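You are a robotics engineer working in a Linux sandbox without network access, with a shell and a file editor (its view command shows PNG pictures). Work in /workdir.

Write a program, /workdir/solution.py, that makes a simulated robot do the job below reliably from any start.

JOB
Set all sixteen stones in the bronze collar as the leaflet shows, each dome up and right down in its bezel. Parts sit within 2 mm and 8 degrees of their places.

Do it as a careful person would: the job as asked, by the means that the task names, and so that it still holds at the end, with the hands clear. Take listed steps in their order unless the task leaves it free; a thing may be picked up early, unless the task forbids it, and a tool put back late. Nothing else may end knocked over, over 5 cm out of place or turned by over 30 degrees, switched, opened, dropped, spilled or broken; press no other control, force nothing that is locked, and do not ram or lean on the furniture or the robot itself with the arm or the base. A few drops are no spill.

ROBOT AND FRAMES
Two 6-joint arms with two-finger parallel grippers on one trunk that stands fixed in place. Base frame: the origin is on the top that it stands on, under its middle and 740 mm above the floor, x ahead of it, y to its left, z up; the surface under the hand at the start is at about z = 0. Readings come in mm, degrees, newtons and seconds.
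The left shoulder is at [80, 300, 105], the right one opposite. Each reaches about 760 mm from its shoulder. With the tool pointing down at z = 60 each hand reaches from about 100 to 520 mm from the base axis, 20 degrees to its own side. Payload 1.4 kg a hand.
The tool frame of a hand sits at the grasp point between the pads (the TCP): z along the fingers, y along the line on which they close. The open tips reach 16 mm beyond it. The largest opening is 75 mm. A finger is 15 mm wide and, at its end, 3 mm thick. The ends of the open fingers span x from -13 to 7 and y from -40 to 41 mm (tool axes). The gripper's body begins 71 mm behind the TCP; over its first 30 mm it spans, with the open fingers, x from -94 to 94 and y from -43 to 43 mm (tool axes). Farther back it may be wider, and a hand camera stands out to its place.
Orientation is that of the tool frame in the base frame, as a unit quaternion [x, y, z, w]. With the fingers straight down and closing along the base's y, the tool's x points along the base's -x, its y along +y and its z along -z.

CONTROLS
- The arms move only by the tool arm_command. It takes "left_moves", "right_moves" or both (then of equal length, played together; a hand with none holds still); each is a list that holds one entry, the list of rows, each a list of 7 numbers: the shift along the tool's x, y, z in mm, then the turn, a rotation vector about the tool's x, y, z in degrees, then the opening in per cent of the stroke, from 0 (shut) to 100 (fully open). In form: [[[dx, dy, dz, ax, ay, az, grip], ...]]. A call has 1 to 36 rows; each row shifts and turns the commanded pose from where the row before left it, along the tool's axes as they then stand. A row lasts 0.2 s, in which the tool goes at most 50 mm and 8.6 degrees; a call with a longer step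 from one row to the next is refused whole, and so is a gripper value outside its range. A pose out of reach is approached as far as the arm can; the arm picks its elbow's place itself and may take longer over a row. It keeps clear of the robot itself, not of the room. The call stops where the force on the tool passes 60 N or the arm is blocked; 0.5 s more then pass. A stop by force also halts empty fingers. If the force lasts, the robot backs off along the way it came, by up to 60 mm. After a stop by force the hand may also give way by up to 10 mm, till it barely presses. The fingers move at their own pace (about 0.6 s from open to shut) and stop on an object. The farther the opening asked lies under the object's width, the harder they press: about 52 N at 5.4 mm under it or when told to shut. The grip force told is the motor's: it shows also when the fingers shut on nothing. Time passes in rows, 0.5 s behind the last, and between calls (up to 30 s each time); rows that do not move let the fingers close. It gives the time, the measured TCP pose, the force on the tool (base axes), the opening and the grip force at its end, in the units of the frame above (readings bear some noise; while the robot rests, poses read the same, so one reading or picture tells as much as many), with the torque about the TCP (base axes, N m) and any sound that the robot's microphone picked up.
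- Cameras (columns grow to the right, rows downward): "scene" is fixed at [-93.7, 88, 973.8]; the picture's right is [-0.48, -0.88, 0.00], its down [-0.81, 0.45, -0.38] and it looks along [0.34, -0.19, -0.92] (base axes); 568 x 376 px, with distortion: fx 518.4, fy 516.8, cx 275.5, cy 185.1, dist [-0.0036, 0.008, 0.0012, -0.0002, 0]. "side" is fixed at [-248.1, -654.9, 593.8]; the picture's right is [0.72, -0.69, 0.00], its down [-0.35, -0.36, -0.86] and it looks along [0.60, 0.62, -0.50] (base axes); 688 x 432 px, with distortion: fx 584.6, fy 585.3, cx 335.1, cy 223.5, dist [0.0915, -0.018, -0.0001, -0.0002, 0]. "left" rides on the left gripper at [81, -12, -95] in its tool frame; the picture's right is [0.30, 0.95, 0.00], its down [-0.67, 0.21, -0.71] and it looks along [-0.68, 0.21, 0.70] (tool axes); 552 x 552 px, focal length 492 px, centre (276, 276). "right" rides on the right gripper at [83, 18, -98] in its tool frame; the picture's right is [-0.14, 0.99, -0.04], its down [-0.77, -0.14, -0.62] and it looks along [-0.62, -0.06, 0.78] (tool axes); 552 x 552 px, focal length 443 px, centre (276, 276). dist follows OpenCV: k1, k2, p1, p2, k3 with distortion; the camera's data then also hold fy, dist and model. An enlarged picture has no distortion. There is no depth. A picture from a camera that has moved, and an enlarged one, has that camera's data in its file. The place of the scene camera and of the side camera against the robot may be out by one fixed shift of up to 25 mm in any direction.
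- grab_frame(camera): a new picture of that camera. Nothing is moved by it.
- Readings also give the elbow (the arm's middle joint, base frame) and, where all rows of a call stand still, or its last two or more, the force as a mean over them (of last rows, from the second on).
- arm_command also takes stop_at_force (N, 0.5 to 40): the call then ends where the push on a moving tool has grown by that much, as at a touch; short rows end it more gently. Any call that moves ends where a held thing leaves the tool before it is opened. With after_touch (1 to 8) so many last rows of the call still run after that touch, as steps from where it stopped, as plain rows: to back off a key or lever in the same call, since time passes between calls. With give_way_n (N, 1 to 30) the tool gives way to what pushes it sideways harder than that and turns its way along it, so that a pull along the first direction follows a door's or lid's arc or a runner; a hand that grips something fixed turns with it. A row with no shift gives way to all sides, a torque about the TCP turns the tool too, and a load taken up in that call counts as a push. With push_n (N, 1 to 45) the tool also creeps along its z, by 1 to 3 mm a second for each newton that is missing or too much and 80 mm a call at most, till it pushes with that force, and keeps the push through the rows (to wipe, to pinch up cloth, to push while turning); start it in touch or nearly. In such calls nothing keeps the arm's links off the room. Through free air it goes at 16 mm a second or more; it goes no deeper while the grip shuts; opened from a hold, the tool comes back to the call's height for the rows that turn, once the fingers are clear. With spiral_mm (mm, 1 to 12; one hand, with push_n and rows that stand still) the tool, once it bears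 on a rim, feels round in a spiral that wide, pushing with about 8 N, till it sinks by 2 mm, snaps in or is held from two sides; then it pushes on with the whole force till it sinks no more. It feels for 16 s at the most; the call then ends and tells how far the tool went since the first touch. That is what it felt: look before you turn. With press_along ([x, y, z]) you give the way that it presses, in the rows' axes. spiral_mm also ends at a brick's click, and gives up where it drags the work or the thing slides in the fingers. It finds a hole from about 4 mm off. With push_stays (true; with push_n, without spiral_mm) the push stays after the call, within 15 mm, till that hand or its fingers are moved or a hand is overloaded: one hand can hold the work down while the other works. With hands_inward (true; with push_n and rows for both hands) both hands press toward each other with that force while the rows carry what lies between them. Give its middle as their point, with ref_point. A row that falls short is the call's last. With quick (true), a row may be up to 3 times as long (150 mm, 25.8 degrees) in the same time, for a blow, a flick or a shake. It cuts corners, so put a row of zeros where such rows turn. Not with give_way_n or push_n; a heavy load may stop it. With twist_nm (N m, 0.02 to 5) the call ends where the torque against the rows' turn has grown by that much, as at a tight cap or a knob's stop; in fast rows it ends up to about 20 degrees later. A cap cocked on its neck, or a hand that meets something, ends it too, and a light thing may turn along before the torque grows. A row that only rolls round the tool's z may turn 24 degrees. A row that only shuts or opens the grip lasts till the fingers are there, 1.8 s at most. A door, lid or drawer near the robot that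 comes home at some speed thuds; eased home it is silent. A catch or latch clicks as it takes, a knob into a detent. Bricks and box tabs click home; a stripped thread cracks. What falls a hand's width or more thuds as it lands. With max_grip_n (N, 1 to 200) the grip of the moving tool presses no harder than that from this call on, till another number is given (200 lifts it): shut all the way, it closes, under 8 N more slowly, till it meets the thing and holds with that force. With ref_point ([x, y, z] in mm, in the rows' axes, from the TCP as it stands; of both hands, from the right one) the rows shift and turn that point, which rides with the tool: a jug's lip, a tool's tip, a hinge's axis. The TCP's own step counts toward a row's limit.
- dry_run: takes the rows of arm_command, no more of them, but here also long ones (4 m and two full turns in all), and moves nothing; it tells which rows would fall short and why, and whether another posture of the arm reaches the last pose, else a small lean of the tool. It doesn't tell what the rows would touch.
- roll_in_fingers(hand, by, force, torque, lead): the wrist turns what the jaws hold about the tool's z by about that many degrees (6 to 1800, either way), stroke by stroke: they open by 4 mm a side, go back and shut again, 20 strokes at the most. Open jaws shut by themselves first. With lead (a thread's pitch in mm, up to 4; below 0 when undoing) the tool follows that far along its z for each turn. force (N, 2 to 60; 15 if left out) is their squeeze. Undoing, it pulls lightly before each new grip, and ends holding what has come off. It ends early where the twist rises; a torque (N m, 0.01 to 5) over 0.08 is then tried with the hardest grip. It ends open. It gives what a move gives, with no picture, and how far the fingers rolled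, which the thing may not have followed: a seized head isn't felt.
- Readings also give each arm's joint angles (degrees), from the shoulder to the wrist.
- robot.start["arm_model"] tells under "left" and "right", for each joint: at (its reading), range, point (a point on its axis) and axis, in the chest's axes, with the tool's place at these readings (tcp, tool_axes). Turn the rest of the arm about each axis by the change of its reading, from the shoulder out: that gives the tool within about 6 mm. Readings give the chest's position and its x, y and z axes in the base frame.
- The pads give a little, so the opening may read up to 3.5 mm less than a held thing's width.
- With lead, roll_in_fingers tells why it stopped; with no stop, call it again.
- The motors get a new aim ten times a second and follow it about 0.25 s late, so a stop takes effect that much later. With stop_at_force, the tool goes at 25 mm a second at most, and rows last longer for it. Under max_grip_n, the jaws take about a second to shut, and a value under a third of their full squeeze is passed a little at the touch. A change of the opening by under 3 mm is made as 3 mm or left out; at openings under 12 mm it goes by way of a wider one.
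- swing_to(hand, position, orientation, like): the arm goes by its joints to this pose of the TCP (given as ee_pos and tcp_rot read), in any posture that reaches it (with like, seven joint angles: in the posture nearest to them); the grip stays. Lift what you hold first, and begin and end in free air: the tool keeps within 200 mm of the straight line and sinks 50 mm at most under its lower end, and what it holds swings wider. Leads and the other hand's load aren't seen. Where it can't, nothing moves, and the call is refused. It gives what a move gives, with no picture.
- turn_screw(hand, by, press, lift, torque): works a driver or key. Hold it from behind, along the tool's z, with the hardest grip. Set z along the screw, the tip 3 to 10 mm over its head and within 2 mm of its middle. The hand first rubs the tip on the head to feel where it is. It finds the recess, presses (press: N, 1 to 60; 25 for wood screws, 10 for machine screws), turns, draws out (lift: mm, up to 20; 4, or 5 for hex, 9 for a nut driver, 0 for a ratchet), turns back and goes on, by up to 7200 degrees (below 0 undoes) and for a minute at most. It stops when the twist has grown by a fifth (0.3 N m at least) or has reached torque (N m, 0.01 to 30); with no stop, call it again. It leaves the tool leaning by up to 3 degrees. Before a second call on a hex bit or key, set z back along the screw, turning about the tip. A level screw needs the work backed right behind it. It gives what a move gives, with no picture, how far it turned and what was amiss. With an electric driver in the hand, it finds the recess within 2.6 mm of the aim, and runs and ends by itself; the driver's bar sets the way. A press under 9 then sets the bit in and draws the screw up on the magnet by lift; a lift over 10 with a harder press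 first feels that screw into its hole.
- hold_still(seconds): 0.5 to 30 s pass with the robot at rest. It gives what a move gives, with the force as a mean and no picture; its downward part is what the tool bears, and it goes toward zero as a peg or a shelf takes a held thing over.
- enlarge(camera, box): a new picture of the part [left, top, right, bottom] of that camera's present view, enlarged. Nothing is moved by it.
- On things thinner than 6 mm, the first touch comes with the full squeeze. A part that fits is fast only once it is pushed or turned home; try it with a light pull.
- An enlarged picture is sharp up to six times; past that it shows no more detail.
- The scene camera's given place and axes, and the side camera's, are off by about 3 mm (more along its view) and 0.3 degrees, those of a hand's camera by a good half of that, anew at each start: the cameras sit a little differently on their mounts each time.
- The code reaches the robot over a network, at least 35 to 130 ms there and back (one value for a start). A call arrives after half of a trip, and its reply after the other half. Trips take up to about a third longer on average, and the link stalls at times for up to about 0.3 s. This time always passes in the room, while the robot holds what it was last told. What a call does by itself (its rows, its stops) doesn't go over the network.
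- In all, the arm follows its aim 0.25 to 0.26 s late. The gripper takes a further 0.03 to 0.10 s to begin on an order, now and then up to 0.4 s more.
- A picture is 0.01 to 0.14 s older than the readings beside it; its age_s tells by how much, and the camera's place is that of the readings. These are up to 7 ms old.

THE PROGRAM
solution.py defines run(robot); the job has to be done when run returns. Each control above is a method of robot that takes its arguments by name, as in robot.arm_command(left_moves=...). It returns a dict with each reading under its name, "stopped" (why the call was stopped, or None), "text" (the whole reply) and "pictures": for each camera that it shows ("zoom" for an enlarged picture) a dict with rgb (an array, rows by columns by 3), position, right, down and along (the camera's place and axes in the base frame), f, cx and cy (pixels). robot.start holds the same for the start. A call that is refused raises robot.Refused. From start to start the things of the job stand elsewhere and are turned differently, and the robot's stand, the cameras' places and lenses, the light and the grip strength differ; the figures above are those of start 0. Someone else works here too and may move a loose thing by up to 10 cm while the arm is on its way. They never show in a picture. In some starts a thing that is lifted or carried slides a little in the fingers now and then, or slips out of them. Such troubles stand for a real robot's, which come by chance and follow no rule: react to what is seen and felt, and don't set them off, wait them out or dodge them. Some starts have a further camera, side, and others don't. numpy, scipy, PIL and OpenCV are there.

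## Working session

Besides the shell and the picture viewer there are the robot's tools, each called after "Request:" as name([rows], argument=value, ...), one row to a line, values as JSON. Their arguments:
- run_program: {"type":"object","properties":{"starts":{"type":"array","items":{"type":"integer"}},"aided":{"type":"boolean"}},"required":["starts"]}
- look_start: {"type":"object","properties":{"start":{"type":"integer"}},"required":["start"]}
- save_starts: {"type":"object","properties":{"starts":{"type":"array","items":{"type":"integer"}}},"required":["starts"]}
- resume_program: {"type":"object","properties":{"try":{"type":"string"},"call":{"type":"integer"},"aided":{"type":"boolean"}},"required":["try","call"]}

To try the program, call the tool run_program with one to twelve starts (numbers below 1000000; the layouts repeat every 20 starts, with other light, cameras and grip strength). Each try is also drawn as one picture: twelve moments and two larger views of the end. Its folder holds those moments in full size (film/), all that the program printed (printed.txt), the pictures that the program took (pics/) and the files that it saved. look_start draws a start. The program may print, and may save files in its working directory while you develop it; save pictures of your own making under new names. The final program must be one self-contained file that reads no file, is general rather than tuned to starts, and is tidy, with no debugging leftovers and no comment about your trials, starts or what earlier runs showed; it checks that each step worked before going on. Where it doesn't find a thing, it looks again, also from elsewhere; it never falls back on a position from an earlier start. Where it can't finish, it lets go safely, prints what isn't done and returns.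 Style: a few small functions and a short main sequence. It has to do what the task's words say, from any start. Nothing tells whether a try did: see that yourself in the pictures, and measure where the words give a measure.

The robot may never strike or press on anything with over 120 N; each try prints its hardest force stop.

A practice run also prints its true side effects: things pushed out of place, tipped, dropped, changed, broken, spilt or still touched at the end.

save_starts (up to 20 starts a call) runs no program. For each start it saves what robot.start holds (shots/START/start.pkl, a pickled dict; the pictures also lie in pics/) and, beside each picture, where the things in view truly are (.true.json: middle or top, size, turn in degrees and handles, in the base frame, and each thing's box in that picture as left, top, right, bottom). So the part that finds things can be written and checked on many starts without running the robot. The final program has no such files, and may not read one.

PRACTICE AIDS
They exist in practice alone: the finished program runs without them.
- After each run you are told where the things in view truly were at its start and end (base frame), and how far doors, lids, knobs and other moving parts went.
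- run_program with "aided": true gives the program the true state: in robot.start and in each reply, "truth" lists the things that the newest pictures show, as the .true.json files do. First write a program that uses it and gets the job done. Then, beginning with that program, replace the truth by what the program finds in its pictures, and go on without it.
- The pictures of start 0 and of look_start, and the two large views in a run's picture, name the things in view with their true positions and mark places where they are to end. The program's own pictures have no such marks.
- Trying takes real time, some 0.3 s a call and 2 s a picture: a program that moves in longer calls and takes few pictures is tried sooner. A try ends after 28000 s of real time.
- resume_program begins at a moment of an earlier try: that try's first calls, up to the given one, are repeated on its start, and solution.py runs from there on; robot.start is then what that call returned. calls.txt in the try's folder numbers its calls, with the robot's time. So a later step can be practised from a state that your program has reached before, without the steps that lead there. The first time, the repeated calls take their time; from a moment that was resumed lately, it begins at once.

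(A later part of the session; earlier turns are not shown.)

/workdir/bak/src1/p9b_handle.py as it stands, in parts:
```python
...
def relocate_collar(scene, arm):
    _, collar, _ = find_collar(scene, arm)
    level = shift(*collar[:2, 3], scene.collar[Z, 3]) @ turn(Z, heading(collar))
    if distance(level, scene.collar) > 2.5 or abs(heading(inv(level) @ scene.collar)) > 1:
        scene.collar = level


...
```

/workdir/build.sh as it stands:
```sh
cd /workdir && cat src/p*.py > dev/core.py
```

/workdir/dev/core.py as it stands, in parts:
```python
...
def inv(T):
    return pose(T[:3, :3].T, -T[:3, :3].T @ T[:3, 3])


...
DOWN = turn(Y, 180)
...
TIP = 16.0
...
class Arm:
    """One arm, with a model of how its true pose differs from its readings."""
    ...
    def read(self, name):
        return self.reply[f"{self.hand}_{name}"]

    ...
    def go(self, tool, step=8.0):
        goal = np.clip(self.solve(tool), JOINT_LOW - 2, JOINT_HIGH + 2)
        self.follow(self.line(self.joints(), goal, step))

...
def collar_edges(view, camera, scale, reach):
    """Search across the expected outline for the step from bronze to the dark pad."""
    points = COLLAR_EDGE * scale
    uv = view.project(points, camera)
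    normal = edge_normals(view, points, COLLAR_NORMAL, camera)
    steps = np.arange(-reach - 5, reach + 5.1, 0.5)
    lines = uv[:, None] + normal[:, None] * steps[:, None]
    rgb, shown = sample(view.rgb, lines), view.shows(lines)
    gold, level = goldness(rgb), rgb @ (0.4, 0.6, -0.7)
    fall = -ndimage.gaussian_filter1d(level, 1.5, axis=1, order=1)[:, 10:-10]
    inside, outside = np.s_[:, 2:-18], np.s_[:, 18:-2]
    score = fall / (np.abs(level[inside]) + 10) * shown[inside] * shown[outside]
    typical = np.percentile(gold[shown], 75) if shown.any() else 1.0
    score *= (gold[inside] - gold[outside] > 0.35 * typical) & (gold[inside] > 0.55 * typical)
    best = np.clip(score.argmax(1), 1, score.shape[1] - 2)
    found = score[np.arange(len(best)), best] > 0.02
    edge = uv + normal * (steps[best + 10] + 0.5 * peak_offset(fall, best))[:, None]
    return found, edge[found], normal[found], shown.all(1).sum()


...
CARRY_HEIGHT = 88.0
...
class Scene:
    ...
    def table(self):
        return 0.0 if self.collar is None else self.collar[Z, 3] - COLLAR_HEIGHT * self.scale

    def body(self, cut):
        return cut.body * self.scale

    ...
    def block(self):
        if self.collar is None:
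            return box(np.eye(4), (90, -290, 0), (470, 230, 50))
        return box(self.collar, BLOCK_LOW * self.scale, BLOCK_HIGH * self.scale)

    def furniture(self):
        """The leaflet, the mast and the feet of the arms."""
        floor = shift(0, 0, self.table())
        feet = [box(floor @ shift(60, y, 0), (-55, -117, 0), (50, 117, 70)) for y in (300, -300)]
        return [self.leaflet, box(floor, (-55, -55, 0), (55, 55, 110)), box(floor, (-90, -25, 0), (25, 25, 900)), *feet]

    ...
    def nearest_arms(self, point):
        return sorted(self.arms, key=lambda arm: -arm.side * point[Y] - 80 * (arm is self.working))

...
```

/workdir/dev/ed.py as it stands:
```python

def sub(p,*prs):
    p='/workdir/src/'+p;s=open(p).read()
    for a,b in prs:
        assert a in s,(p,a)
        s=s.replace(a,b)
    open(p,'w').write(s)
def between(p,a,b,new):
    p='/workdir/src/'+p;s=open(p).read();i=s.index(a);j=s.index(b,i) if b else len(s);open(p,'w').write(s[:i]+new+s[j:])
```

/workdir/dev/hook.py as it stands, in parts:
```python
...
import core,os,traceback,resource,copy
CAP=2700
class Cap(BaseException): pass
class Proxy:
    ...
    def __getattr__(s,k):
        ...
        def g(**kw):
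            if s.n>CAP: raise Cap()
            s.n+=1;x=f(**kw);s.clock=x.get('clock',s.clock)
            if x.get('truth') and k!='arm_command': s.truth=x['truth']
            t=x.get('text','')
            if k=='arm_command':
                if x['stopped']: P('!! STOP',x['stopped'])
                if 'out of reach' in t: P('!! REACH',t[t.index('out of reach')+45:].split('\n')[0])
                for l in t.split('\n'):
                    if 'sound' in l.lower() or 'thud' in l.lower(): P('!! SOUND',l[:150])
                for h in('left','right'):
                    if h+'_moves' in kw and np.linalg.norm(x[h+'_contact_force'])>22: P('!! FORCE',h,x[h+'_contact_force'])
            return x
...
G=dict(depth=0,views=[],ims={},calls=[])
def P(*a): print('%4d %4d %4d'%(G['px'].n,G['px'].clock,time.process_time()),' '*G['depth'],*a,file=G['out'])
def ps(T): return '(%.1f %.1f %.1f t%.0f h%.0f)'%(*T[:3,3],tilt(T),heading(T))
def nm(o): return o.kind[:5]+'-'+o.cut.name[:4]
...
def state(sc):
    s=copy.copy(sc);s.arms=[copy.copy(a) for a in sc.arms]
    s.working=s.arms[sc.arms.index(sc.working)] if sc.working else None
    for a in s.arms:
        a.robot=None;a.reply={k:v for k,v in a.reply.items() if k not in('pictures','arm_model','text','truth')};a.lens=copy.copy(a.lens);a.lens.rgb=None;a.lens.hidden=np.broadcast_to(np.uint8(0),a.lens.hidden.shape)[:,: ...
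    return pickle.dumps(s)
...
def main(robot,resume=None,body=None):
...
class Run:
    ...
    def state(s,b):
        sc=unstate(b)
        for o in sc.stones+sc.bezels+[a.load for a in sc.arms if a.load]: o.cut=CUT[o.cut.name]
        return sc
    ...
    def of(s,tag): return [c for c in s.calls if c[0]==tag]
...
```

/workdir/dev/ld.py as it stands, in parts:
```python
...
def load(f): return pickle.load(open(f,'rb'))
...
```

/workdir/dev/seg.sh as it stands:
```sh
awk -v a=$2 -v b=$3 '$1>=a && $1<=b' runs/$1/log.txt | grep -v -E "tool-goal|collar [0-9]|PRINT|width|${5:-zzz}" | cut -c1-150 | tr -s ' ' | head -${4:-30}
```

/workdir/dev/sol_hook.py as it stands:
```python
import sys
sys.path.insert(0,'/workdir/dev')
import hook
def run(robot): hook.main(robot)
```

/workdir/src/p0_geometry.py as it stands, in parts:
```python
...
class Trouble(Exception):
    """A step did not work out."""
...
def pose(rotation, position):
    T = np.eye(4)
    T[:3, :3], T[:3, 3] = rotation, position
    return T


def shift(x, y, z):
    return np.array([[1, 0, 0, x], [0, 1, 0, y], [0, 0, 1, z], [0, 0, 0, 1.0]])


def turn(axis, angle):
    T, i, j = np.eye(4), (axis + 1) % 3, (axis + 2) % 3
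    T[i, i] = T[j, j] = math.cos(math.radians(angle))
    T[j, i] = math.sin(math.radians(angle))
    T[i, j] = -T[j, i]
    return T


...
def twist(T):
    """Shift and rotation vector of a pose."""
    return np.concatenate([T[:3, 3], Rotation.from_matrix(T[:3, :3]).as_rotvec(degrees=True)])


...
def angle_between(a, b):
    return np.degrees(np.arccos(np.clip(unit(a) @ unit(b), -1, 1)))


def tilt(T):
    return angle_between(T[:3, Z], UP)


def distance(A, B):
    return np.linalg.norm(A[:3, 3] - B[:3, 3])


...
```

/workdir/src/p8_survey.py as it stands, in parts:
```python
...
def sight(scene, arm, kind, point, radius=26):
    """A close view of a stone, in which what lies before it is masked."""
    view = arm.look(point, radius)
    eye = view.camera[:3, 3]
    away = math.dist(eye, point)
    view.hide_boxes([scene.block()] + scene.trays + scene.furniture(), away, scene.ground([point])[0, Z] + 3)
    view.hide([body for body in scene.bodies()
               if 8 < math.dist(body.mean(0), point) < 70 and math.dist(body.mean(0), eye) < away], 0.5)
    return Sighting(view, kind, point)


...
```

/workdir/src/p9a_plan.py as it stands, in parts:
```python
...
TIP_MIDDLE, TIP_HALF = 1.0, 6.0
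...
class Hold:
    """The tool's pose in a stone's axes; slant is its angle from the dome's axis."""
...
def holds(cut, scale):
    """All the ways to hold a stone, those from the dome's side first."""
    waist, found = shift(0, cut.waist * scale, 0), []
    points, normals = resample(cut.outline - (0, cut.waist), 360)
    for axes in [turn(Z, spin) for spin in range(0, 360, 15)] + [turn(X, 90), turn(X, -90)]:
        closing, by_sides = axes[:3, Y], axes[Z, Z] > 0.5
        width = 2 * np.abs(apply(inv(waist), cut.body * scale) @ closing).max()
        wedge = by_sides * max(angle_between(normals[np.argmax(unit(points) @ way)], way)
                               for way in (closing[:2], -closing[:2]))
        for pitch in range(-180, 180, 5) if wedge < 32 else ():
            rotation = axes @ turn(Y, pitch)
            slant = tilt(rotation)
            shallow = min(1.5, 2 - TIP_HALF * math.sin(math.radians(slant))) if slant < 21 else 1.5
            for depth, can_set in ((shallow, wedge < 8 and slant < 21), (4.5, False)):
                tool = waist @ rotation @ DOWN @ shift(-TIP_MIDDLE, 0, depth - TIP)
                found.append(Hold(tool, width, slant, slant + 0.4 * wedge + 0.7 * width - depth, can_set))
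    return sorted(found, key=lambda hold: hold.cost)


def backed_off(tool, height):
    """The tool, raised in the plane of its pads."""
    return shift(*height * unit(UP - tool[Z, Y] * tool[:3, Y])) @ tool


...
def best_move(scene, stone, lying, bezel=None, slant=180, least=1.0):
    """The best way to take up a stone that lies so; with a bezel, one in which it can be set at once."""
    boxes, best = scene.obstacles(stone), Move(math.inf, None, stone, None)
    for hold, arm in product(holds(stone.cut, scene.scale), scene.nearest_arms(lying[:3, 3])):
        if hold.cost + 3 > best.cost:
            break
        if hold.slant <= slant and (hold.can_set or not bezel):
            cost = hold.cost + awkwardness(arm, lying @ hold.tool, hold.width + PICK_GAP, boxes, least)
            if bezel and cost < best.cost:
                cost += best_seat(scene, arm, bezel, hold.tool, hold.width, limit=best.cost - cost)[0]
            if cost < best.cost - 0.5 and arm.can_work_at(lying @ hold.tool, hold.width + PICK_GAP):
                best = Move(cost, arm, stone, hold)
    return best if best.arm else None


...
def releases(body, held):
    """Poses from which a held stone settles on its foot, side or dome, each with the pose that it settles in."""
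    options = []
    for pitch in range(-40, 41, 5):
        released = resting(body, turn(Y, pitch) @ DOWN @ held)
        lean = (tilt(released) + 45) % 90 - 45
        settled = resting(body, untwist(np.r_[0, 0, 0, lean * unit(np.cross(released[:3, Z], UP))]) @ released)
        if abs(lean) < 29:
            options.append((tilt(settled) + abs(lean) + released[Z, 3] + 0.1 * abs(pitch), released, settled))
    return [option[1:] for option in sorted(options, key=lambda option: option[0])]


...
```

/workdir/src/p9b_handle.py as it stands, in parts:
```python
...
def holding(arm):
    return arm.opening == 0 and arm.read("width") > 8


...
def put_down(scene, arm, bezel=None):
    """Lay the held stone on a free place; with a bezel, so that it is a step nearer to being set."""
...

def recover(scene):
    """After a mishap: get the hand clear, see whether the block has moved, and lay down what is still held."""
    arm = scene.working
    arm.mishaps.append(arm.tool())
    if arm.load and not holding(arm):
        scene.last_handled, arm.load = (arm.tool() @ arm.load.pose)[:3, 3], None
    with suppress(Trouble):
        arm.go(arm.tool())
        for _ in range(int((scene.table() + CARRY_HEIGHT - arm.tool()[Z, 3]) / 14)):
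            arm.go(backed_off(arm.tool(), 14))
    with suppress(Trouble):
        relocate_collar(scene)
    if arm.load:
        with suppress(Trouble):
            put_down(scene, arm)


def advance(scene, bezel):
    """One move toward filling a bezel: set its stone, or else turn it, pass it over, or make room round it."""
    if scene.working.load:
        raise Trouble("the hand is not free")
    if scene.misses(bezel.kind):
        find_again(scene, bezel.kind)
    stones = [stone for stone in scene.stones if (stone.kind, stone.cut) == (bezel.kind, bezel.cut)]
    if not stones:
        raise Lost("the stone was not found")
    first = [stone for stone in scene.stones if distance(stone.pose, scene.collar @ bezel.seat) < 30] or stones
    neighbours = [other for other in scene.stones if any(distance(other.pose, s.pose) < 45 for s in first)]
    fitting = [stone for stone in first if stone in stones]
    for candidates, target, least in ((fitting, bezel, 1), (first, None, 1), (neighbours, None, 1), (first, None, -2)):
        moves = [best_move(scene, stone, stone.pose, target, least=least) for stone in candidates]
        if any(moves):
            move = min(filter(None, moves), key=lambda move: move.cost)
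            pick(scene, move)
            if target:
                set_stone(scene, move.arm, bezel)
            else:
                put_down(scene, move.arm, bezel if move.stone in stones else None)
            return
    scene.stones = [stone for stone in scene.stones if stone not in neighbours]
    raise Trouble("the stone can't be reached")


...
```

View /workdir/out/show.jpg

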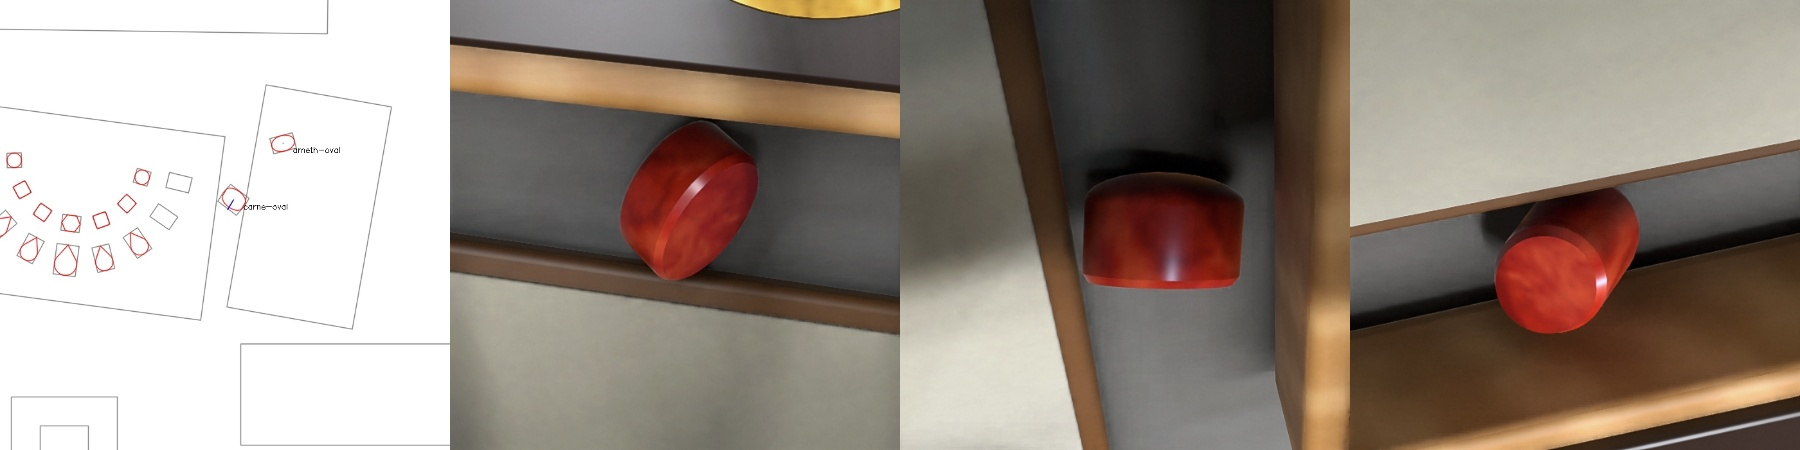

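```bash
cd /workdir && python - <<'E'
import sys;sys.path.insert(0,'dev')
from ed import *
sub('p9a_plan.py',('''def backed_off(''','''def rough_holds(body, lying):
    """Holds from above that pay no heed to the faces, to get a stone out of a tight spot."""
    found = []
    for yaw in range(0, 360, 10):
        level = inv(lying) @ shift(*lying[:3, 3]) @ turn(Z, yaw)
        along = body @ level[:3, Y]
        near, far = (body[side > side.max() - 0.5].mean(0) for side in (-along, along))
        cost = 35 + tilt(lying) + 0.6 * angle_between(far - near, level[:3, Y]) + 0.7 * np.ptp(along)
        for pitch, depth in product((0, 15, -15, 30, -30), (5, 2.5)):
            tool = shift(*(near + far) / 2) @ level @ turn(Y, pitch) @ DOWN @ shift(-TIP_MIDDLE, 0, depth - TIP)
            found.append(Hold(tool, np.ptp(along), 180, cost + 0.3 * abs(pitch) - depth, False))
    return found


def backed_off('''),
('''    for hold, arm in product(holds(stone.cut, scene.scale), scene.nearest_arms(lying[:3, 3])):
''','''    rough = rough_holds(scene.body(stone.cut), lying) if slant == 180 and not bezel else []
    options = sorted(holds(stone.cut, scene.scale) + rough, key=lambda hold: hold.cost)
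    for hold, arm in product(options, scene.nearest_arms(lying[:3, 3])):
'''),
('''    """All the ways to hold a stone, those from the dome's side first."""''','''    """All the ways to hold a stone by its sides or faces; those from the dome's side cost least."""'''),
("    return sorted(found, key=lambda hold: hold.cost)","    return found"),
('''        if abs(lean) < 29:
            options.append((tilt(settled) + abs(lean) + released[Z, 3] + 0.1 * abs(pitch), released, settled))
''','''        outcome = tilt(settled) if abs(lean) < 29 else 200
        options.append((outcome + abs(lean) + released[Z, 3] + 0.1 * abs(pitch), released, settled))
'''))
sub('p9b_handle.py',('''    raise Trouble("the stone can't be reached")''','''    scene.last_handled = first[0].pose[:3, 3]
    raise Trouble("the stone can't be reached")'''))
sub('p8_survey.py',("[scene.block()] + scene.trays + scene.furniture(), away","[scene.block(), scene.leaflet, *scene.trays], away"))
E
sh build.sh; cat > dev/t49.py <<'E'
from hook import *
Arm.can_work_at=lambda *a:True
r=Run('024_start51');c=[c for c in r.of('advance') if c[1]==1500][0];sc=r.state(c[2]);st=sc.stones[0]
for least in(1,-2):
    t=time.time();m=best_move(sc,st,st.pose,least=least);print(m and (m.arm.hand,m.cost,m.hold.cost,m.hold.width,ps(st.pose@m.hold.tool)),time.time()-t)
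E
python dev/t49.py; cat > solution.py <<'E'
import sys
sys.path.insert(0,'/workdir/dev')
import hook
def run(robot): hook.main(robot,resume=('024_start51',1500))
E
```

```text
('left', np.float64(205.57711725814866), np.float64(199.90632116914435), np.float64(21.6637227367438), '(260.5 -174.0 19.8 t165 h80)') 0.34565258026123047
('right', np.float64(204.7432401197268), np.float64(194.52809769644423), np.float64(24.31565909498092), '(260.3 -176.7 20.3 t180 h100)') 0.30605626106262207
```

Request:
resume_program(try="024_start51", call=1500)

```text
start 51: the program ran to its end; ended at 2045 s after 265 calls; force stops 0; side effects: none; picture: runs/025_start51/film.png
truly, at the start (base frame, mm): collar setting block middle [251.0, -7.0, 16.0], turned -97.0 degrees; amethyst oval middle [322.0, -224.0, 15.0], turned -165.0 degrees; carnelian oval middle [262.0, -173.0, 6.0], turned 139.0 degrees; malachite drop middle [169.0, -266.0, 15.0], turned -143.0 degrees; turquoise drop middle [214.0, -280.0, 15.0], turned 23.0 degrees; large lapis drop middle [340.0, 205.0, 15.0], turned -167.0 degrees; turquoise drop middle [265.0, 327.0, 5.0], turned -18.0 degrees; malachite drop middle [132.0, -208.0, 5.0], turned 55.0 degrees; carnelian oval middle [218.0, 336.0, 5.0], turned 11.0 degrees; amethyst oval middle [403.0, 285.0, 15.0], turned 71.0 degrees; malachite cabochon middle [195.0, -166.0, 5.0], turned -16.0 degrees; lapis square middle [370.0, -183.0, 5.0], turned -12.0 degrees; amber square middle [384.0, 270.0, 15.0], turned 142.0 degrees; howlite hexagon middle [307.0, -314.0, 15.0], turned 142.0 degrees; amber square middle [204.0, 242.0, 15.0], turned 106.0 degrees; lapis square middle [226.0, 215.0, 15.0], turned -28.0 degrees
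truly, at the end (base frame, mm): collar setting block middle [251.0, -7.0, 16.0], turned -97.0 degrees; amethyst oval middle [280.0, -117.0, 37.0], turned 167.0 degrees; carnelian oval middle [244.0, -102.0, 37.0], turned -34.0 degrees; malachite drop middle [233.0, 66.0, 37.0], turned -139.0 degrees; turquoise drop middle [200.0, -39.0, 37.0], turned -76.0 degrees; large lapis drop middle [197.0, -1.0, 37.0], turned -97.0 degrees; turquoise drop middle [209.0, 36.0, 37.0], turned -118.0 degrees; malachite drop middle [216.0, -75.0, 37.0], turned -54.0 degrees; carnelian oval middle [266.0, 86.0, 37.0], turned -159.0 degrees; amethyst oval middle [304.0, 93.0, 37.0], turned 0.0 degrees; malachite cabochon middle [285.0, -79.0, 37.0], turned -172.0 degrees; lapis square middle [257.0, -63.0, 37.0], turned 47.0 degrees; amber square middle [239.0, -37.0, 37.0], turned 20.0 degrees; howlite hexagon middle [235.0, -6.0, 37.0], turned 143.0 degrees; amber square middle [247.0, 25.0, 37.0], turned 56.0 degrees; lapis square middle [270.0, 46.0, 37.0], turned -151.0 degrees
All sixteen stones are set.
```

```bash
cd /workdir && sh dev/seg.sh 025_start51 1500 1700 30 'advance|find_again|put_down$| at '
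```

```text
1500 1752 0 cal 1.011 (302.1 -15.8 32.0 t0 h-98) [array([0.25, 2.16, 0.05]), array([-1.61, 0.21, -1.15])] 0
1500 1752 0 leaflet ['how', 'amb', 'lap', 'mal', 'tur', 'mal', 'car', 'ame'] [array([1.05, 1.02, 0.93], dtype=float32), array([1.04, 1.03, 0.93], 
1500 1752 0 stock 3 trays 2 missing []
1500 1752 1 pick left carne-oval (259.4 -175.5 8.1 t139 h-42) slant 180 w 22 cost 206/200
1505 1759 1 spot lying 0.88 seen 0.44 [ 7.2 -5.2 34.9] d [-2.4 -0.9 0. ] [-0. 0. 1.]
1516 1771 1 spot held 0.66 seen 0.60 [ 3.8 -0.6 13.1] d [0.6 0.2 0.1] [ 0. -0. 1.]
1522 1784 1 let_go (330.7 239.7 19.4 t104 h-168) off [-0.6, -0.2, -0.8]
1538 1803 3 inspect carne OK 3 oval (329.9 240.9 18.2 t89 h37) h17.7 d2 [0.86]
1538 1803 3 pick left carne-oval (329.9 240.9 18.2 t89 h37) slant 70 w 24 cost 96/93
1543 1810 4 spot lying 0.88 seen 1.00 [-6.5 1. 34.4] d [ 0.6 0.3 -0.2] [0. 1. 0.]
1550 1818 4 spot held 0.93 seen 0.60 [ 0.3 0. 14.5] d [-0.2 0. -0.4] [-0. 0. -0.]
1555 1827 4 let_go (389.7 119.4 9.2 t90 h150) off [-1.1, 0.2, -0.1]
1571 1846 6 inspect carne OK 3 oval (391.1 115.4 8.4 t89 h149) h7.9 d5 [0.81]
1571 1846 6 pick left carne-oval (391.1 115.4 8.4 t89 h149) slant 45 w 24 cost 80/68
1576 1851 6 spot lying 0.92 seen 1.00 [15.9 0.4 31.4] d [-0.1 -0.3 -0. ] [-0. -0. -0.]
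1583 1859 6 spot held 0.91 seen 0.62 [ 1.5 -0. 14.4] d [ 0. -0. -0.1] [-0. -0. 0.]
1588 1870 6 let_go (340.3 239.5 18.1 t5 h-87) off [-0.1, -0.9, 0.6]
1604 1889 8 inspect carne OK 3 oval (340.9 239.9 18.1 t0 h-88) h17.6 d1 [0.75]
1604 1889 8 pick left carne-oval (340.9 239.9 18.1 t0 h-88) slant 5 w 16 cost 20/16
1609 1897 8 spot lying 0.88 seen 1.00 [ 2.3 -0.2 36.3] d [-0.5 -0.1 0.2] [-0. -0. -1.]
1618 1907 8 spot held 0.83 seen 0.50 [ 0.6 -0. 15.1] d [ 0.5 -0. 0.4] [0. 0. 0.]
1618 1907 8 set
1623 1915 8 spot held 0.82 seen 0.49 [ 0.8 -0. 14.8] d [ 0.1 0. -0.3] [-0. -0. -0.]
1630 1921 8 spot held 0.84 seen 0.49 [ 0.9 -0. 14.6] d [ 0.1 -0. -0.2] [-0. -0. -0.]
1636 1928 8 let_go (241.6 -104.5 40.9 t0 h146) off [-0.08 -0.49 0.51] [-0.2, -0.7, 1.1]
1643 1934 8 seated carne-oval 0.63 fl 0.54 seen 0.71 [ 0.3 -0.3 0.4 -0.2 -0.1 -0.2]
1643 1934 8 pick left ameth-oval (407.3 282.1 18.3 t0 h-110) slant 0 w 16 cost 12/11
1648 1942 8 spot lying 0.91 seen 1.00 [ 0.7 1. 38. ] d [-2.4 0.7 -0.4] [ 0. -0. 0.]
1655 1949 9 spot held 0.90 seen 0.44 [ 0.3 0.1 13.4] d [-0.5 0.1 -0.9] [-0. -0. 0.]
1655 1949 9 set
```

```bash
cd /workdir && cp dev/sol_hook.py solution.py; python - <<'E'
import sys;sys.path.insert(0,'dev')
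from hook import *
for d in sorted(glob.glob('runs/019*')+glob.glob('runs/02[04]*')):
    try: r=load(d+'/log.pkl')
    except Exception: continue
    prev=False;o=[];N=0
    for c in r['calls']:
        if c[0]=='spot':
            k,cn,e,T,s,held=c[3]
            if held and prev:
                N+=1
                if distance(e,T)>1.2 or s<.5 or np.linalg.norm(twist(inv(e)@T)[3:])>4: o.append((c[1],round(distance(e,T),1).item(),round(np.linalg.norm(twist(inv(e)@T)[3:])),round(float(s),2)))
            prev=held
    print(d[5:],N,o)
E
grep -c 'not in the fingers\|no longer lies\|SOUND' runs/02[04]*/log.txt | tr '\n' ' '
```

```text
019_start11 33 []
019_start13 32 []
019_start16 0 []
019_start20 30 [(1114, 1.5, 1, 0.73)]
019_start3 32 []
019_start4 32 [(1141, 0.1, 0, 0.43)]
020_start16 33 []
020_start21 0 []
020_start27 32 []
020_start28 33 []
020_start30 0 []
020_start32 32 []
020_start35 34 []
020_start37 32 []
020_start38 34 []
024_start40 32 []
024_start41 32 []
024_start45 32 []
024_start46 33 []
024_start50 32 [(1110, 0.1, 0, 0.4)]
024_start51 26 [(1450, 0.1, 0, 0.45)]
024_start54 32 []
024_start57 32 [(1164, 0.2, 1, 0.44)]
024_start59 32 [(1005, 0.2, 0, 0.44), (1045, 0.1, 0, 0.45)]
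runs/020_start16/log.txt:2 runs/020_start21/log.txt:0 runs/020_start27/log.txt:0 runs/020_start28/log.txt:0 runs/020_start30/log.txt:0 runs/020_start32/log.txt:0 runs/020_start35/log.txt:0 runs/020_start37/log.txt:0 runs/020_start38/log.txt:0 runs/024_start40/log.txt:0 runs/024_start41/log.txt:0 runs/024_start45/log.txt:0 runs/024_start46/log.txt:0 runs/024_start50/log.txt:0 runs/024_start51/log.txt:0 runs/024_start54/log.txt:0 runs/024_start57/log.txt:0 runs/024_start59/log.txt:0 
```

```bash
cd /workdir && python - <<'E'
import sys;sys.path.insert(0,'dev')
from ed import *
between('p9b_handle.py','def recover(scene)','def advance','''def recover(scene):
    """After a mishap: get the hand clear, see whether the block has moved, and lay down what is still held."""
    arm = scene.working
    arm.mishaps.append(arm.tool())
    with suppress(Trouble):
        arm.go(arm.tool())
        for _ in range(int((scene.table() + CARRY_HEIGHT - arm.tool()[Z, 3]) / 14)):
            arm.go(backed_off(arm.tool(), 14))
    if arm.load and not holding(arm):
        scene.last_handled, arm.load = (arm.tool() @ arm.load.pose)[:3, 3], None
    with suppress(Trouble):
        relocate_collar(scene)
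    if arm.load:
        with suppress(Trouble):
            put_down(scene, arm)


''')
s=open('dev/hook.py').read()
s=s.replace("            s.n+=1;x=f(**kw);","""            a=G.get('sc') and G['sc'].working;key=a and a.hand+'_moves'
            if k=='arm_command' and a and a.load and len(kw[key][0])>8:
                if RNG.random()<FAULT[1]:
                    v=RNG.uniform(-1,1,3)*(3,3,10);P('!! INJECT slide',v);p=shift(*a.load.pose[:3,3]);a.load.pose=p@shift(v[0],0,v[1])@turn(Y,v[2])@inv(p)@a.load.pose
                elif RNG.random()<FAULT[0]:
                    rows=kw[key][0];f(**{key:[rows[:RNG.integers(len(rows)//2,len(rows)+1)]]});f(**{key:[[[0]*6+[60]]]});x=f(**{key:[[[0]*7]*2]});s.n+=3
                    P('!! INJECT drop',nm(a.load),x[a.hand+'_ee_pos']);x['stopped']='the held thing left the tool';return x
            s.n+=1;x=f(**kw);""").replace("CAP=2700","CAP=3200;FAULT=[0,0];RNG=np.random.default_rng()")
open('dev/hook.py','w').write(s)
E
sh build.sh; cat > solution.py <<'E'
import sys
sys.path.insert(0,'/workdir/dev')
import hook
hook.FAULT[:]=.17,.12
def run(robot): hook.main(robot)
E
cp solution.py dev/sol_fault.py; python -c "import solution"
```

```text
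(no output)
```

Request:
run_program(starts=[62,63,67,68,69,72,75,78])

```text
start 62: the program ran to its end; ended at 2221 s after 1797 calls; force stops 0; side effects: none; picture: runs/026_start62/film.png
truly, at the start (base frame, mm): collar setting block middle [306.0, -99.0, 14.0], turned -91.0 degrees; carnelian oval middle [364.0, 153.0, 13.0], turned 78.0 degrees; amethyst oval middle [288.0, -397.0, 13.0], turned 89.0 degrees; malachite drop middle [352.0, -386.0, 13.0], turned 157.0 degrees; turquoise drop middle [336.0, -321.0, 13.0], turned -74.0 degrees; large lapis drop middle [439.0, 231.0, 4.0], turned 133.0 degrees; turquoise drop middle [227.0, -380.0, 13.0], turned 115.0 degrees; malachite drop middle [373.0, 100.0, 13.0], turned 41.0 degrees; amethyst oval middle [217.0, -315.0, 13.0], turned 98.0 degrees; carnelian oval middle [189.0, 94.0, 4.0], turned 23.0 degrees; malachite cabochon middle [446.0, -390.0, 4.0], turned 45.0 degrees; lapis square middle [256.0, 221.0, 13.0], turned -126.0 degrees; amber square middle [320.0, 132.0, 13.0], turned -133.0 degrees; howlite hexagon middle [294.0, -358.0, 13.0], turned -127.0 degrees; amber square middle [277.0, -306.0, 13.0], turned -28.0 degrees; lapis square middle [191.0, 138.0, 4.0], turned 172.0 degrees
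truly, at the end (base frame, mm): collar setting block middle [306.0, -99.0, 14.0], turned -91.0 degrees; carnelian oval middle [348.0, 5.0, 35.0], turned 5.0 degrees; amethyst oval middle [311.0, -6.0, 35.0], turned -154.0 degrees; malachite drop middle [281.0, -29.0, 35.0], turned -133.0 degrees; turquoise drop middle [260.0, -61.0, 35.0], turned -112.0 degrees; large lapis drop middle [253.0, -98.0, 35.0], turned -91.0 degrees; turquoise drop middle [260.0, -136.0, 35.0], turned -70.0 degrees; malachite drop middle [279.0, -169.0, 35.0], turned -49.0 degrees; amethyst oval middle [309.0, -193.0, 35.0], turned 152.0 degrees; carnelian oval middle [346.0, -204.0, 35.0], turned 173.0 degrees; malachite cabochon middle [348.0, -34.0, 35.0], turned -7.0 degrees; lapis square middle [320.0, -45.0, 35.0], turned -55.0 degrees; amber square middle [298.0, -129.0, 35.0], turned -153.0 degrees; howlite hexagon middle [291.0, -99.0, 35.0], turned -93.0 degrees; amber square middle [299.0, -68.0, 35.0], turned -28.0 degrees; lapis square middle [318.0, -153.0, 35.0], turned 143.0 degrees
All sixteen stones are set.

start 63: the program ran to its end; ended at 2812 s after 2098 calls; force stops 0; side effects: none; picture: runs/026_start63/film.png
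truly, at the start (base frame, mm): collar setting block middle [323.0, -13.0, 11.0], turned -87.0 degrees; carnelian oval middle [450.0, -259.0, 8.0], turned -73.0 degrees; amethyst oval middle [413.0, -338.0, 0.0], turned 46.0 degrees; malachite drop middle [271.0, 205.0, 8.0], turned 14.0 degrees; turquoise drop middle [305.0, -312.0, 8.0], turned 178.0 degrees; large lapis drop middle [348.0, 312.0, 0.0], turned 79.0 degrees; turquoise drop middle [313.0, -262.0, 8.0], turned 175.0 degrees; malachite drop middle [254.0, -208.0, 8.0], turned -14.0 degrees; amethyst oval middle [427.0, 262.0, 8.0], turned 147.0 degrees; carnelian oval middle [195.0, 163.0, 0.0], turned 173.0 degrees; malachite cabochon middle [359.0, -218.0, 8.0], turned -72.0 degrees; lapis square middle [461.0, -335.0, 0.0], turned -130.0 degrees; amber square middle [282.0, 308.0, 3.0], turned -40.0 degrees; howlite hexagon middle [366.0, -349.0, 1.0], turned 32.0 degrees; amber square middle [359.0, 186.0, 8.0], turned 5.0 degrees; lapis square middle [237.0, 176.0, 8.0], turned 90.0 degrees
truly, at the end (base frame, mm): collar setting block middle [323.0, -13.0, 11.0], turned -87.0 degrees; carnelian oval middle [450.0, -259.0, 8.0], turned -73.0 degrees; amethyst oval middle [413.0, -338.0, 0.0], turned 46.0 degrees; malachite drop middle [272.0, 206.0, 8.0], turned 14.0 degrees; turquoise drop middle [290.0, 4.0, 33.0], turned 11.0 degrees; large lapis drop middle [266.0, -16.0, 33.0], turned -89.0 degrees; turquoise drop middle [313.0, -262.0, 8.0], turned 175.0 degrees; malachite drop middle [254.0, -208.0, 8.0], turned -14.0 degrees; amethyst oval middle [428.0, 262.0, 8.0], turned 147.0 degrees; carnelian oval middle [195.0, 163.0, 0.0], turned 173.0 degrees; malachite cabochon middle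 [370.0, -81.0, 33.0], turned 42.0 degrees; lapis square middle [338.0, -70.0, 33.0], turned -123.0 degrees; amber square middle [316.0, -46.0, 33.0], turned 120.0 degrees; howlite hexagon middle [307.0, -14.0, 33.0], turned 30.0 degrees; amber square middle [313.0, 19.0, 33.0], turned -24.0 degrees; lapis square middle [333.0, 45.0, 33.0], turned 129.0 degrees
Not done. Not set or not checked: turquoise drop, turquoise drop, malachite drop, malachite drop, amethyst oval, amethyst oval, carnelian oval, carnelian oval.

start 67: the program ran to its end; ended at 2063 s after 1489 calls; force stops 0; side effects: none; picture: runs/026_start67/film.png
truly, at the start (base frame, mm): collar setting block middle [317.0, -124.0, 14.0], turned -97.0 degrees; carnelian oval middle [327.0, -445.0, 5.0], turned -74.0 degrees; amethyst oval middle [281.0, -316.0, 14.0], turned 75.0 degrees; malachite drop middle [361.0, -419.0, 14.0], turned 143.0 degrees; turquoise drop middle [207.0, -350.0, 14.0], turned 160.0 degrees; large lapis drop middle [329.0, 170.0, 14.0], turned -2.0 degrees; turquoise drop middle [290.0, 184.0, 14.0], turned 57.0 degrees; malachite drop middle [391.0, 130.0, 14.0], turned -48.0 degrees; amethyst oval middle [332.0, -342.0, 14.0], turned 130.0 degrees; carnelian oval middle [388.0, 61.0, 5.0], turned 61.0 degrees; malachite cabochon middle [362.0, -351.0, 14.0], turned -7.0 degrees; lapis square middle [452.0, -396.0, 4.0], turned -3.0 degrees; amber square middle [219.0, 211.0, 5.0], turned 26.0 degrees; howlite hexagon middle [406.0, -329.0, 14.0], turned -30.0 degrees; amber square middle [449.0, 187.0, 5.0], turned -179.0 degrees; lapis square middle [343.0, 125.0, 14.0], turned 149.0 degrees
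truly, at the end (base frame, mm): collar setting block middle [317.0, -124.0, 14.0], turned -97.0 degrees; amethyst oval middle [332.0, -38.0, 34.0], turned -160.0 degrees; malachite drop middle [302.0, -57.0, 34.0], turned -140.0 degrees; turquoise drop middle [280.0, -84.0, 34.0], turned -119.0 degrees; large lapis drop middle [268.0, -117.0, 34.0], turned -97.0 degrees; turquoise drop middle [270.0, -153.0, 34.0], turned -77.0 degrees; malachite drop middle [285.0, -185.0, 34.0], turned -56.0 degrees; amethyst oval middle [310.0, -210.0, 34.0], turned 146.0 degrees; carnelian oval middle [343.0, -224.0, 34.0], turned 167.0 degrees; malachite cabochon middle [363.0, -68.0, 34.0], turned 123.0 degrees; amber square middle [314.0, -95.0, 34.0], turned 146.0 degrees; howlite hexagon middle [303.0, -122.0, 34.0], turned -38.0 degrees; amber square middle [307.0, -151.0, 34.0], turned 110.0 degrees; lapis square middle [335.0, -75.0, 34.0], turned -151.0 degrees; malachite cabochon middle [348.0, -189.0, 34.0], turned -19.0 degrees; polishing cloth middle [266.0, 453.0, 15.0], its own corners [[319.0, 528.0, -2.0], [267.0, 536.0, 5.0], [242.0, 359.0, -2.0], [348.0, 439.0, 11.0]], 29% lying open
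All sixteen stones are set.

start 68: the program ran to its end; ended at 2898 s after 2256 calls; force stops 0; side effects: none; picture: runs/026_start68/film.png
truly, at the start (base frame, mm): collar setting block middle [296.0, -102.0, 17.0], turned -90.0 degrees; amethyst oval middle [343.0, -368.0, 15.0], turned -12.0 degrees; carnelian oval middle [205.0, -357.0, 15.0], turned -174.0 degrees; malachite drop middle [234.0, -383.0, 15.0], turned 83.0 degrees; turquoise drop middle [188.0, 132.0, 15.0], turned -95.0 degrees; large lapis drop middle [308.0, 201.0, 15.0], turned -99.0 degrees; turquoise drop middle [165.0, 211.0, 5.0], turned -100.0 degrees; malachite drop middle [284.0, -412.0, 15.0], turned -75.0 degrees; carnelian oval middle [395.0, -376.0, 15.0], turned -91.0 degrees; amethyst oval middle [391.0, 216.0, 15.0], turned -86.0 degrees; malachite cabochon middle [253.0, 109.0, 15.0], turned 3.0 degrees; lapis square middle [313.0, -334.0, 15.0], turned 173.0 degrees; amber square middle [270.0, 138.0, 15.0], turned -136.0 degrees; howlite hexagon middle [337.0, -404.0, 15.0], turned -64.0 degrees; amber square middle [323.0, 75.0, 5.0], turned -37.0 degrees; lapis square middle [272.0, -375.0, 15.0], turned -169.0 degrees
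truly, at the end (base frame, mm): collar setting block middle [296.0, -102.0, 17.0], turned -90.0 degrees; amethyst oval middle [339.0, 10.0, 39.0], turned -174.0 degrees; carnelian oval middle [301.0, -202.0, 39.0], turned -27.0 degrees; malachite drop middle [269.0, -177.0, 39.0], turned -48.0 degrees; turquoise drop middle [246.0, -62.0, 39.0], turned -110.0 degrees; turquoise drop middle [246.0, -143.0, 39.0], turned -69.0 degrees; malachite drop middle [268.0, -27.0, 39.0], turned -132.0 degrees; carnelian oval middle [299.0, -2.0, 39.0], turned 28.0 degrees; amethyst oval middle [340.0, -214.0, 39.0], turned 174.0 degrees; malachite cabochon middle [340.0, -31.0, 39.0], turned 59.0 degrees; lapis square middle [309.0, -161.0, 39.0], turned -35.0 degrees; amber square middle [287.0, -70.0, 39.0], turned -27.0 degrees; howlite hexagon middle [280.0, -102.0, 39.0], turned -29.0 degrees; amber square middle [288.0, -135.0, 39.0], turned -63.0 degrees; lapis square middle [309.0, -44.0, 39.0], turned -54.0 degrees; malachite cabochon middle [341.0, -173.0, 39.0], turned 15.0 degrees
All sixteen stones are set.

start 69: the program ran to its end; ended at 2924 s after 2251 calls; force stops 0; side effects: none; picture: runs/026_start69/film.png
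truly, at the start (base frame, mm): collar setting block middle [298.0, -95.0, 13.0], turned -96.0 degrees; carnelian oval middle [177.0, -346.0, 11.0], turned 141.0 degrees; amethyst oval middle [257.0, -298.0, 3.0], turned -132.0 degrees; malachite drop middle [312.0, -423.0, 11.0], turned -155.0 degrees; turquoise drop middle [310.0, -338.0, 11.0], turned -31.0 degrees; large lapis drop middle [363.0, 196.0, 10.0], turned -174.0 degrees; turquoise drop middle [295.0, 147.0, 11.0], turned -34.0 degrees; malachite drop middle [170.0, -414.0, 11.0], turned -145.0 degrees; amethyst oval middle [333.0, 70.0, 11.0], turned 106.0 degrees; carnelian oval middle [367.0, 143.0, 11.0], turned 142.0 degrees; malachite cabochon middle [250.0, -383.0, 11.0], turned -174.0 degrees; lapis square middle [411.0, -399.0, 3.0], turned 130.0 degrees; amber square middle [320.0, 207.0, 3.0], turned -129.0 degrees; howlite hexagon middle [369.0, -431.0, 11.0], turned -42.0 degrees; amber square middle [217.0, 194.0, 3.0], turned 125.0 degrees; lapis square middle [422.0, 218.0, 3.0], turned 40.0 degrees
truly, at the end (base frame, mm): collar setting block middle [304.0, -91.0, 13.0], turned -94.0 degrees; carnelian oval middle [350.0, 2.0, 32.0], turned -179.0 degrees; amethyst oval middle [314.0, -5.0, 32.0], turned 22.0 degrees; malachite drop middle [285.0, -25.0, 32.0], turned -136.0 degrees; turquoise drop middle [264.0, -53.0, 32.0], turned -115.0 degrees; large lapis drop middle [255.0, -87.0, 32.0], turned -94.0 degrees; turquoise drop middle [259.0, -123.0, 32.0], turned -74.0 degrees; malachite drop middle [274.0, -154.0, 32.0], turned -54.0 degrees; amethyst oval middle [301.0, -178.0, 32.0], turned -32.0 degrees; carnelian oval middle [334.0, -190.0, 32.0], turned 168.0 degrees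; malachite cabochon middle [347.0, -33.0, 32.0], turned 161.0 degrees; lapis square middle [319.0, -42.0, 32.0], turned -148.0 degrees; amber square middle [299.0, -62.0, 32.0], turned 149.0 degrees; howlite hexagon middle [290.0, -90.0, 32.0], turned 86.0 degrees; amber square middle [295.0, -119.0, 32.0], turned -157.0 degrees; lapis square middle [312.0, -142.0, 32.0], turned 138.0 degrees
All sixteen stones are set.

start 72: the program ran to its end; ended at 2349 s after 1887 calls; force stops 0; side effects: none; picture: runs/026_start72/film.png
truly, at the start (base frame, mm): collar setting block middle [292.0, 29.0, 16.0], turned -11.0 degrees; carnelian oval middle [389.0, -333.0, 13.0], turned -106.0 degrees; amethyst oval middle [257.0, -210.0, 13.0], turned -73.0 degrees; malachite drop middle [359.0, -328.0, 13.0], turned -166.0 degrees; turquoise drop middle [410.0, -279.0, 4.0], turned -42.0 degrees; large lapis drop middle [419.0, 231.0, 13.0], turned 56.0 degrees; turquoise drop middle [200.0, -178.0, 13.0], turned -74.0 degrees; malachite drop middle [275.0, 298.0, 13.0], turned 14.0 degrees; amethyst oval middle [258.0, 219.0, 13.0], turned 49.0 degrees; carnelian oval middle [461.0, 173.0, 9.0], turned 88.0 degrees; malachite cabochon middle [208.0, -225.0, 13.0], turned 14.0 degrees; lapis square middle [381.0, 193.0, 13.0], turned -83.0 degrees; amber square middle [247.0, 179.0, 13.0], turned -144.0 degrees; howlite hexagon middle [254.0, -279.0, 13.0], turned 45.0 degrees; amber square middle [208.0, -287.0, 13.0], turned 177.0 degrees; lapis square middle [398.0, 301.0, 4.0], turned -101.0 degrees
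truly, at the end (base frame, mm): collar setting block middle [292.0, 29.0, 16.0], turned -11.0 degrees; carnelian oval middle [190.0, 93.0, 38.0], turned 85.0 degrees; amethyst oval middle [392.0, 15.0, 38.0], turned 52.0 degrees; malachite drop middle [213.0, 16.0, 38.0], turned -53.0 degrees; turquoise drop middle [323.0, -27.0, 38.0], turned 10.0 degrees; large lapis drop middle [282.0, -27.0, 38.0], turned -11.0 degrees; turquoise drop middle [243.0, -12.0, 38.0], turned -30.0 degrees; malachite drop middle [361.0, -12.0, 38.0], turned 32.0 degrees; amethyst oval middle [195.0, 52.0, 38.0], turned 106.0 degrees; carnelian oval middle [411.0, 52.0, 38.0], turned -106.0 degrees; malachite cabochon middle [370.0, 60.0, 38.0], turned -84.0 degrees; lapis square middle [238.0, 53.0, 38.0], turned -65.0 degrees; amber square middle [258.0, 27.0, 38.0], turned 52.0 degrees; howlite hexagon middle [289.0, 13.0, 38.0], turned 49.0 degrees; amber square middle [323.0, 15.0, 38.0], turned 16.0 degrees; lapis square middle [352.0, 32.0, 38.0], turned 134.0 degrees
All sixteen stones are set.

start 75: the program ran to its end; ended at 2126 s after 1855 calls; force stops 0; side effects: none; picture: runs/026_start75/film.png
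truly, at the start (base frame, mm): collar setting block middle [265.0, -23.0, 13.0], turned -3.0 degrees; amethyst oval middle [317.0, -368.0, 1.0], turned -94.0 degrees; carnelian oval middle [265.0, -297.0, 10.0], turned 5.0 degrees; malachite drop middle [327.0, -332.0, 10.0], turned -111.0 degrees; turquoise drop middle [348.0, -221.0, 6.0], turned -8.0 degrees; large lapis drop middle [268.0, 222.0, 10.0], turned 36.0 degrees; turquoise drop middle [434.0, 267.0, 1.0], turned 37.0 degrees; malachite drop middle [339.0, -248.0, 10.0], turned 61.0 degrees; carnelian oval middle [376.0, 174.0, 10.0], turned -94.0 degrees; amethyst oval middle [196.0, 206.0, 1.0], turned -28.0 degrees; malachite cabochon middle [441.0, -239.0, 1.0], turned -75.0 degrees; lapis square middle [248.0, -215.0, 1.0], turned 90.0 degrees; amber square middle [246.0, 162.0, 10.0], turned -34.0 degrees; howlite hexagon middle [226.0, -247.0, 10.0], turned -109.0 degrees; amber square middle [222.0, 280.0, 1.0], turned -33.0 degrees; lapis square middle [359.0, 144.0, 10.0], turned -92.0 degrees
truly, at the end (base frame, mm): collar setting block middle [265.0, -23.0, 13.0], turned -3.0 degrees; amethyst oval middle [378.0, 15.0, 35.0], turned -99.0 degrees; carnelian oval middle [166.0, -12.0, 35.0], turned -66.0 degrees; malachite drop middle [338.0, -54.0, 35.0], turned 39.0 degrees; turquoise drop middle [223.0, -69.0, 35.0], turned -25.0 degrees; large lapis drop middle [262.0, -79.0, 35.0], turned -3.0 degrees; turquoise drop middle [303.0, -74.0, 35.0], turned 18.0 degrees; malachite drop middle [189.0, -46.0, 35.0], turned -45.0 degrees; carnelian oval middle [364.0, -23.0, 35.0], turned -120.0 degrees; amethyst oval middle [157.0, 27.0, 35.0], turned 93.0 degrees; malachite cabochon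 middle [338.0, 18.0, 35.0], turned 88.0 degrees; lapis square middle [324.0, -12.0, 35.0], turned 141.0 degrees; amber square middle [297.0, -32.0, 35.0], turned 114.0 degrees; howlite hexagon middle [264.0, -39.0, 35.0], turned -123.0 degrees; amber square middle [232.0, -29.0, 35.0], turned -120.0 degrees; lapis square middle [208.0, -6.0, 35.0], turned -57.0 degrees
All sixteen stones are set.

start 78: the program ran to its end; ended at 1858 s after 1441 calls; force stops 0; side effects: none; picture: runs/026_start78/film.png
truly, at the start (base frame, mm): collar setting block middle [267.0, -90.0, 16.0], turned -88.0 degrees; amethyst oval middle [255.0, -331.0, 15.0], turned -116.0 degrees; carnelian oval middle [220.0, -318.0, 15.0], turned -88.0 degrees; malachite drop middle [272.0, -378.0, 15.0], turned -25.0 degrees; turquoise drop middle [323.0, -431.0, 6.0], turned 174.0 degrees; large lapis drop middle [279.0, 230.0, 6.0], turned 84.0 degrees; turquoise drop middle [307.0, 132.0, 15.0], turned -11.0 degrees; malachite drop middle [387.0, -378.0, 6.0], turned 142.0 degrees; carnelian oval middle [281.0, 89.0, 15.0], turned 155.0 degrees; amethyst oval middle [203.0, 92.0, 15.0], turned 124.0 degrees; malachite cabochon middle [270.0, -277.0, 8.0], turned 128.0 degrees; lapis square middle [341.0, 123.0, 15.0], turned 36.0 degrees; amber square middle [427.0, 198.0, 6.0], turned 162.0 degrees; howlite hexagon middle [470.0, -398.0, 6.0], turned -98.0 degrees; amber square middle [340.0, -299.0, 15.0], turned -55.0 degrees; lapis square middle [374.0, 195.0, 15.0], turned -57.0 degrees
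truly, at the end (base frame, mm): collar setting block middle [267.0, -90.0, 16.0], turned -88.0 degrees; amethyst oval middle [303.0, 9.0, 36.0], turned 9.0 degrees; carnelian oval middle [274.0, -178.0, 36.0], turned 156.0 degrees; malachite drop middle [241.0, -25.0, 36.0], turned -131.0 degrees; turquoise drop middle [225.0, -127.0, 36.0], turned -68.0 degrees; large lapis drop middle [217.0, -92.0, 36.0], turned -89.0 degrees; turquoise drop middle [223.0, -56.0, 36.0], turned -109.0 degrees; malachite drop middle [244.0, -157.0, 36.0], turned -46.0 degrees; carnelian oval middle [268.0, -2.0, 36.0], turned -151.0 degrees; amethyst oval middle [309.0, -187.0, 36.0], turned 177.0 degrees; malachite cabochon middle [308.0, -152.0, 36.0], turned 22.0 degrees; lapis square middle [281.0, -141.0, 36.0], turned 145.0 degrees; amber square middle [261.0, -119.0, 36.0], turned -151.0 degrees; howlite hexagon middle [253.0, -90.0, 36.0], turned 152.0 degrees; amber square middle [259.0, -62.0, 36.0], turned 65.0 degrees; lapis square middle [278.0, -39.0, 36.0], turned -52.0 degrees
All sixteen stones are set.
```

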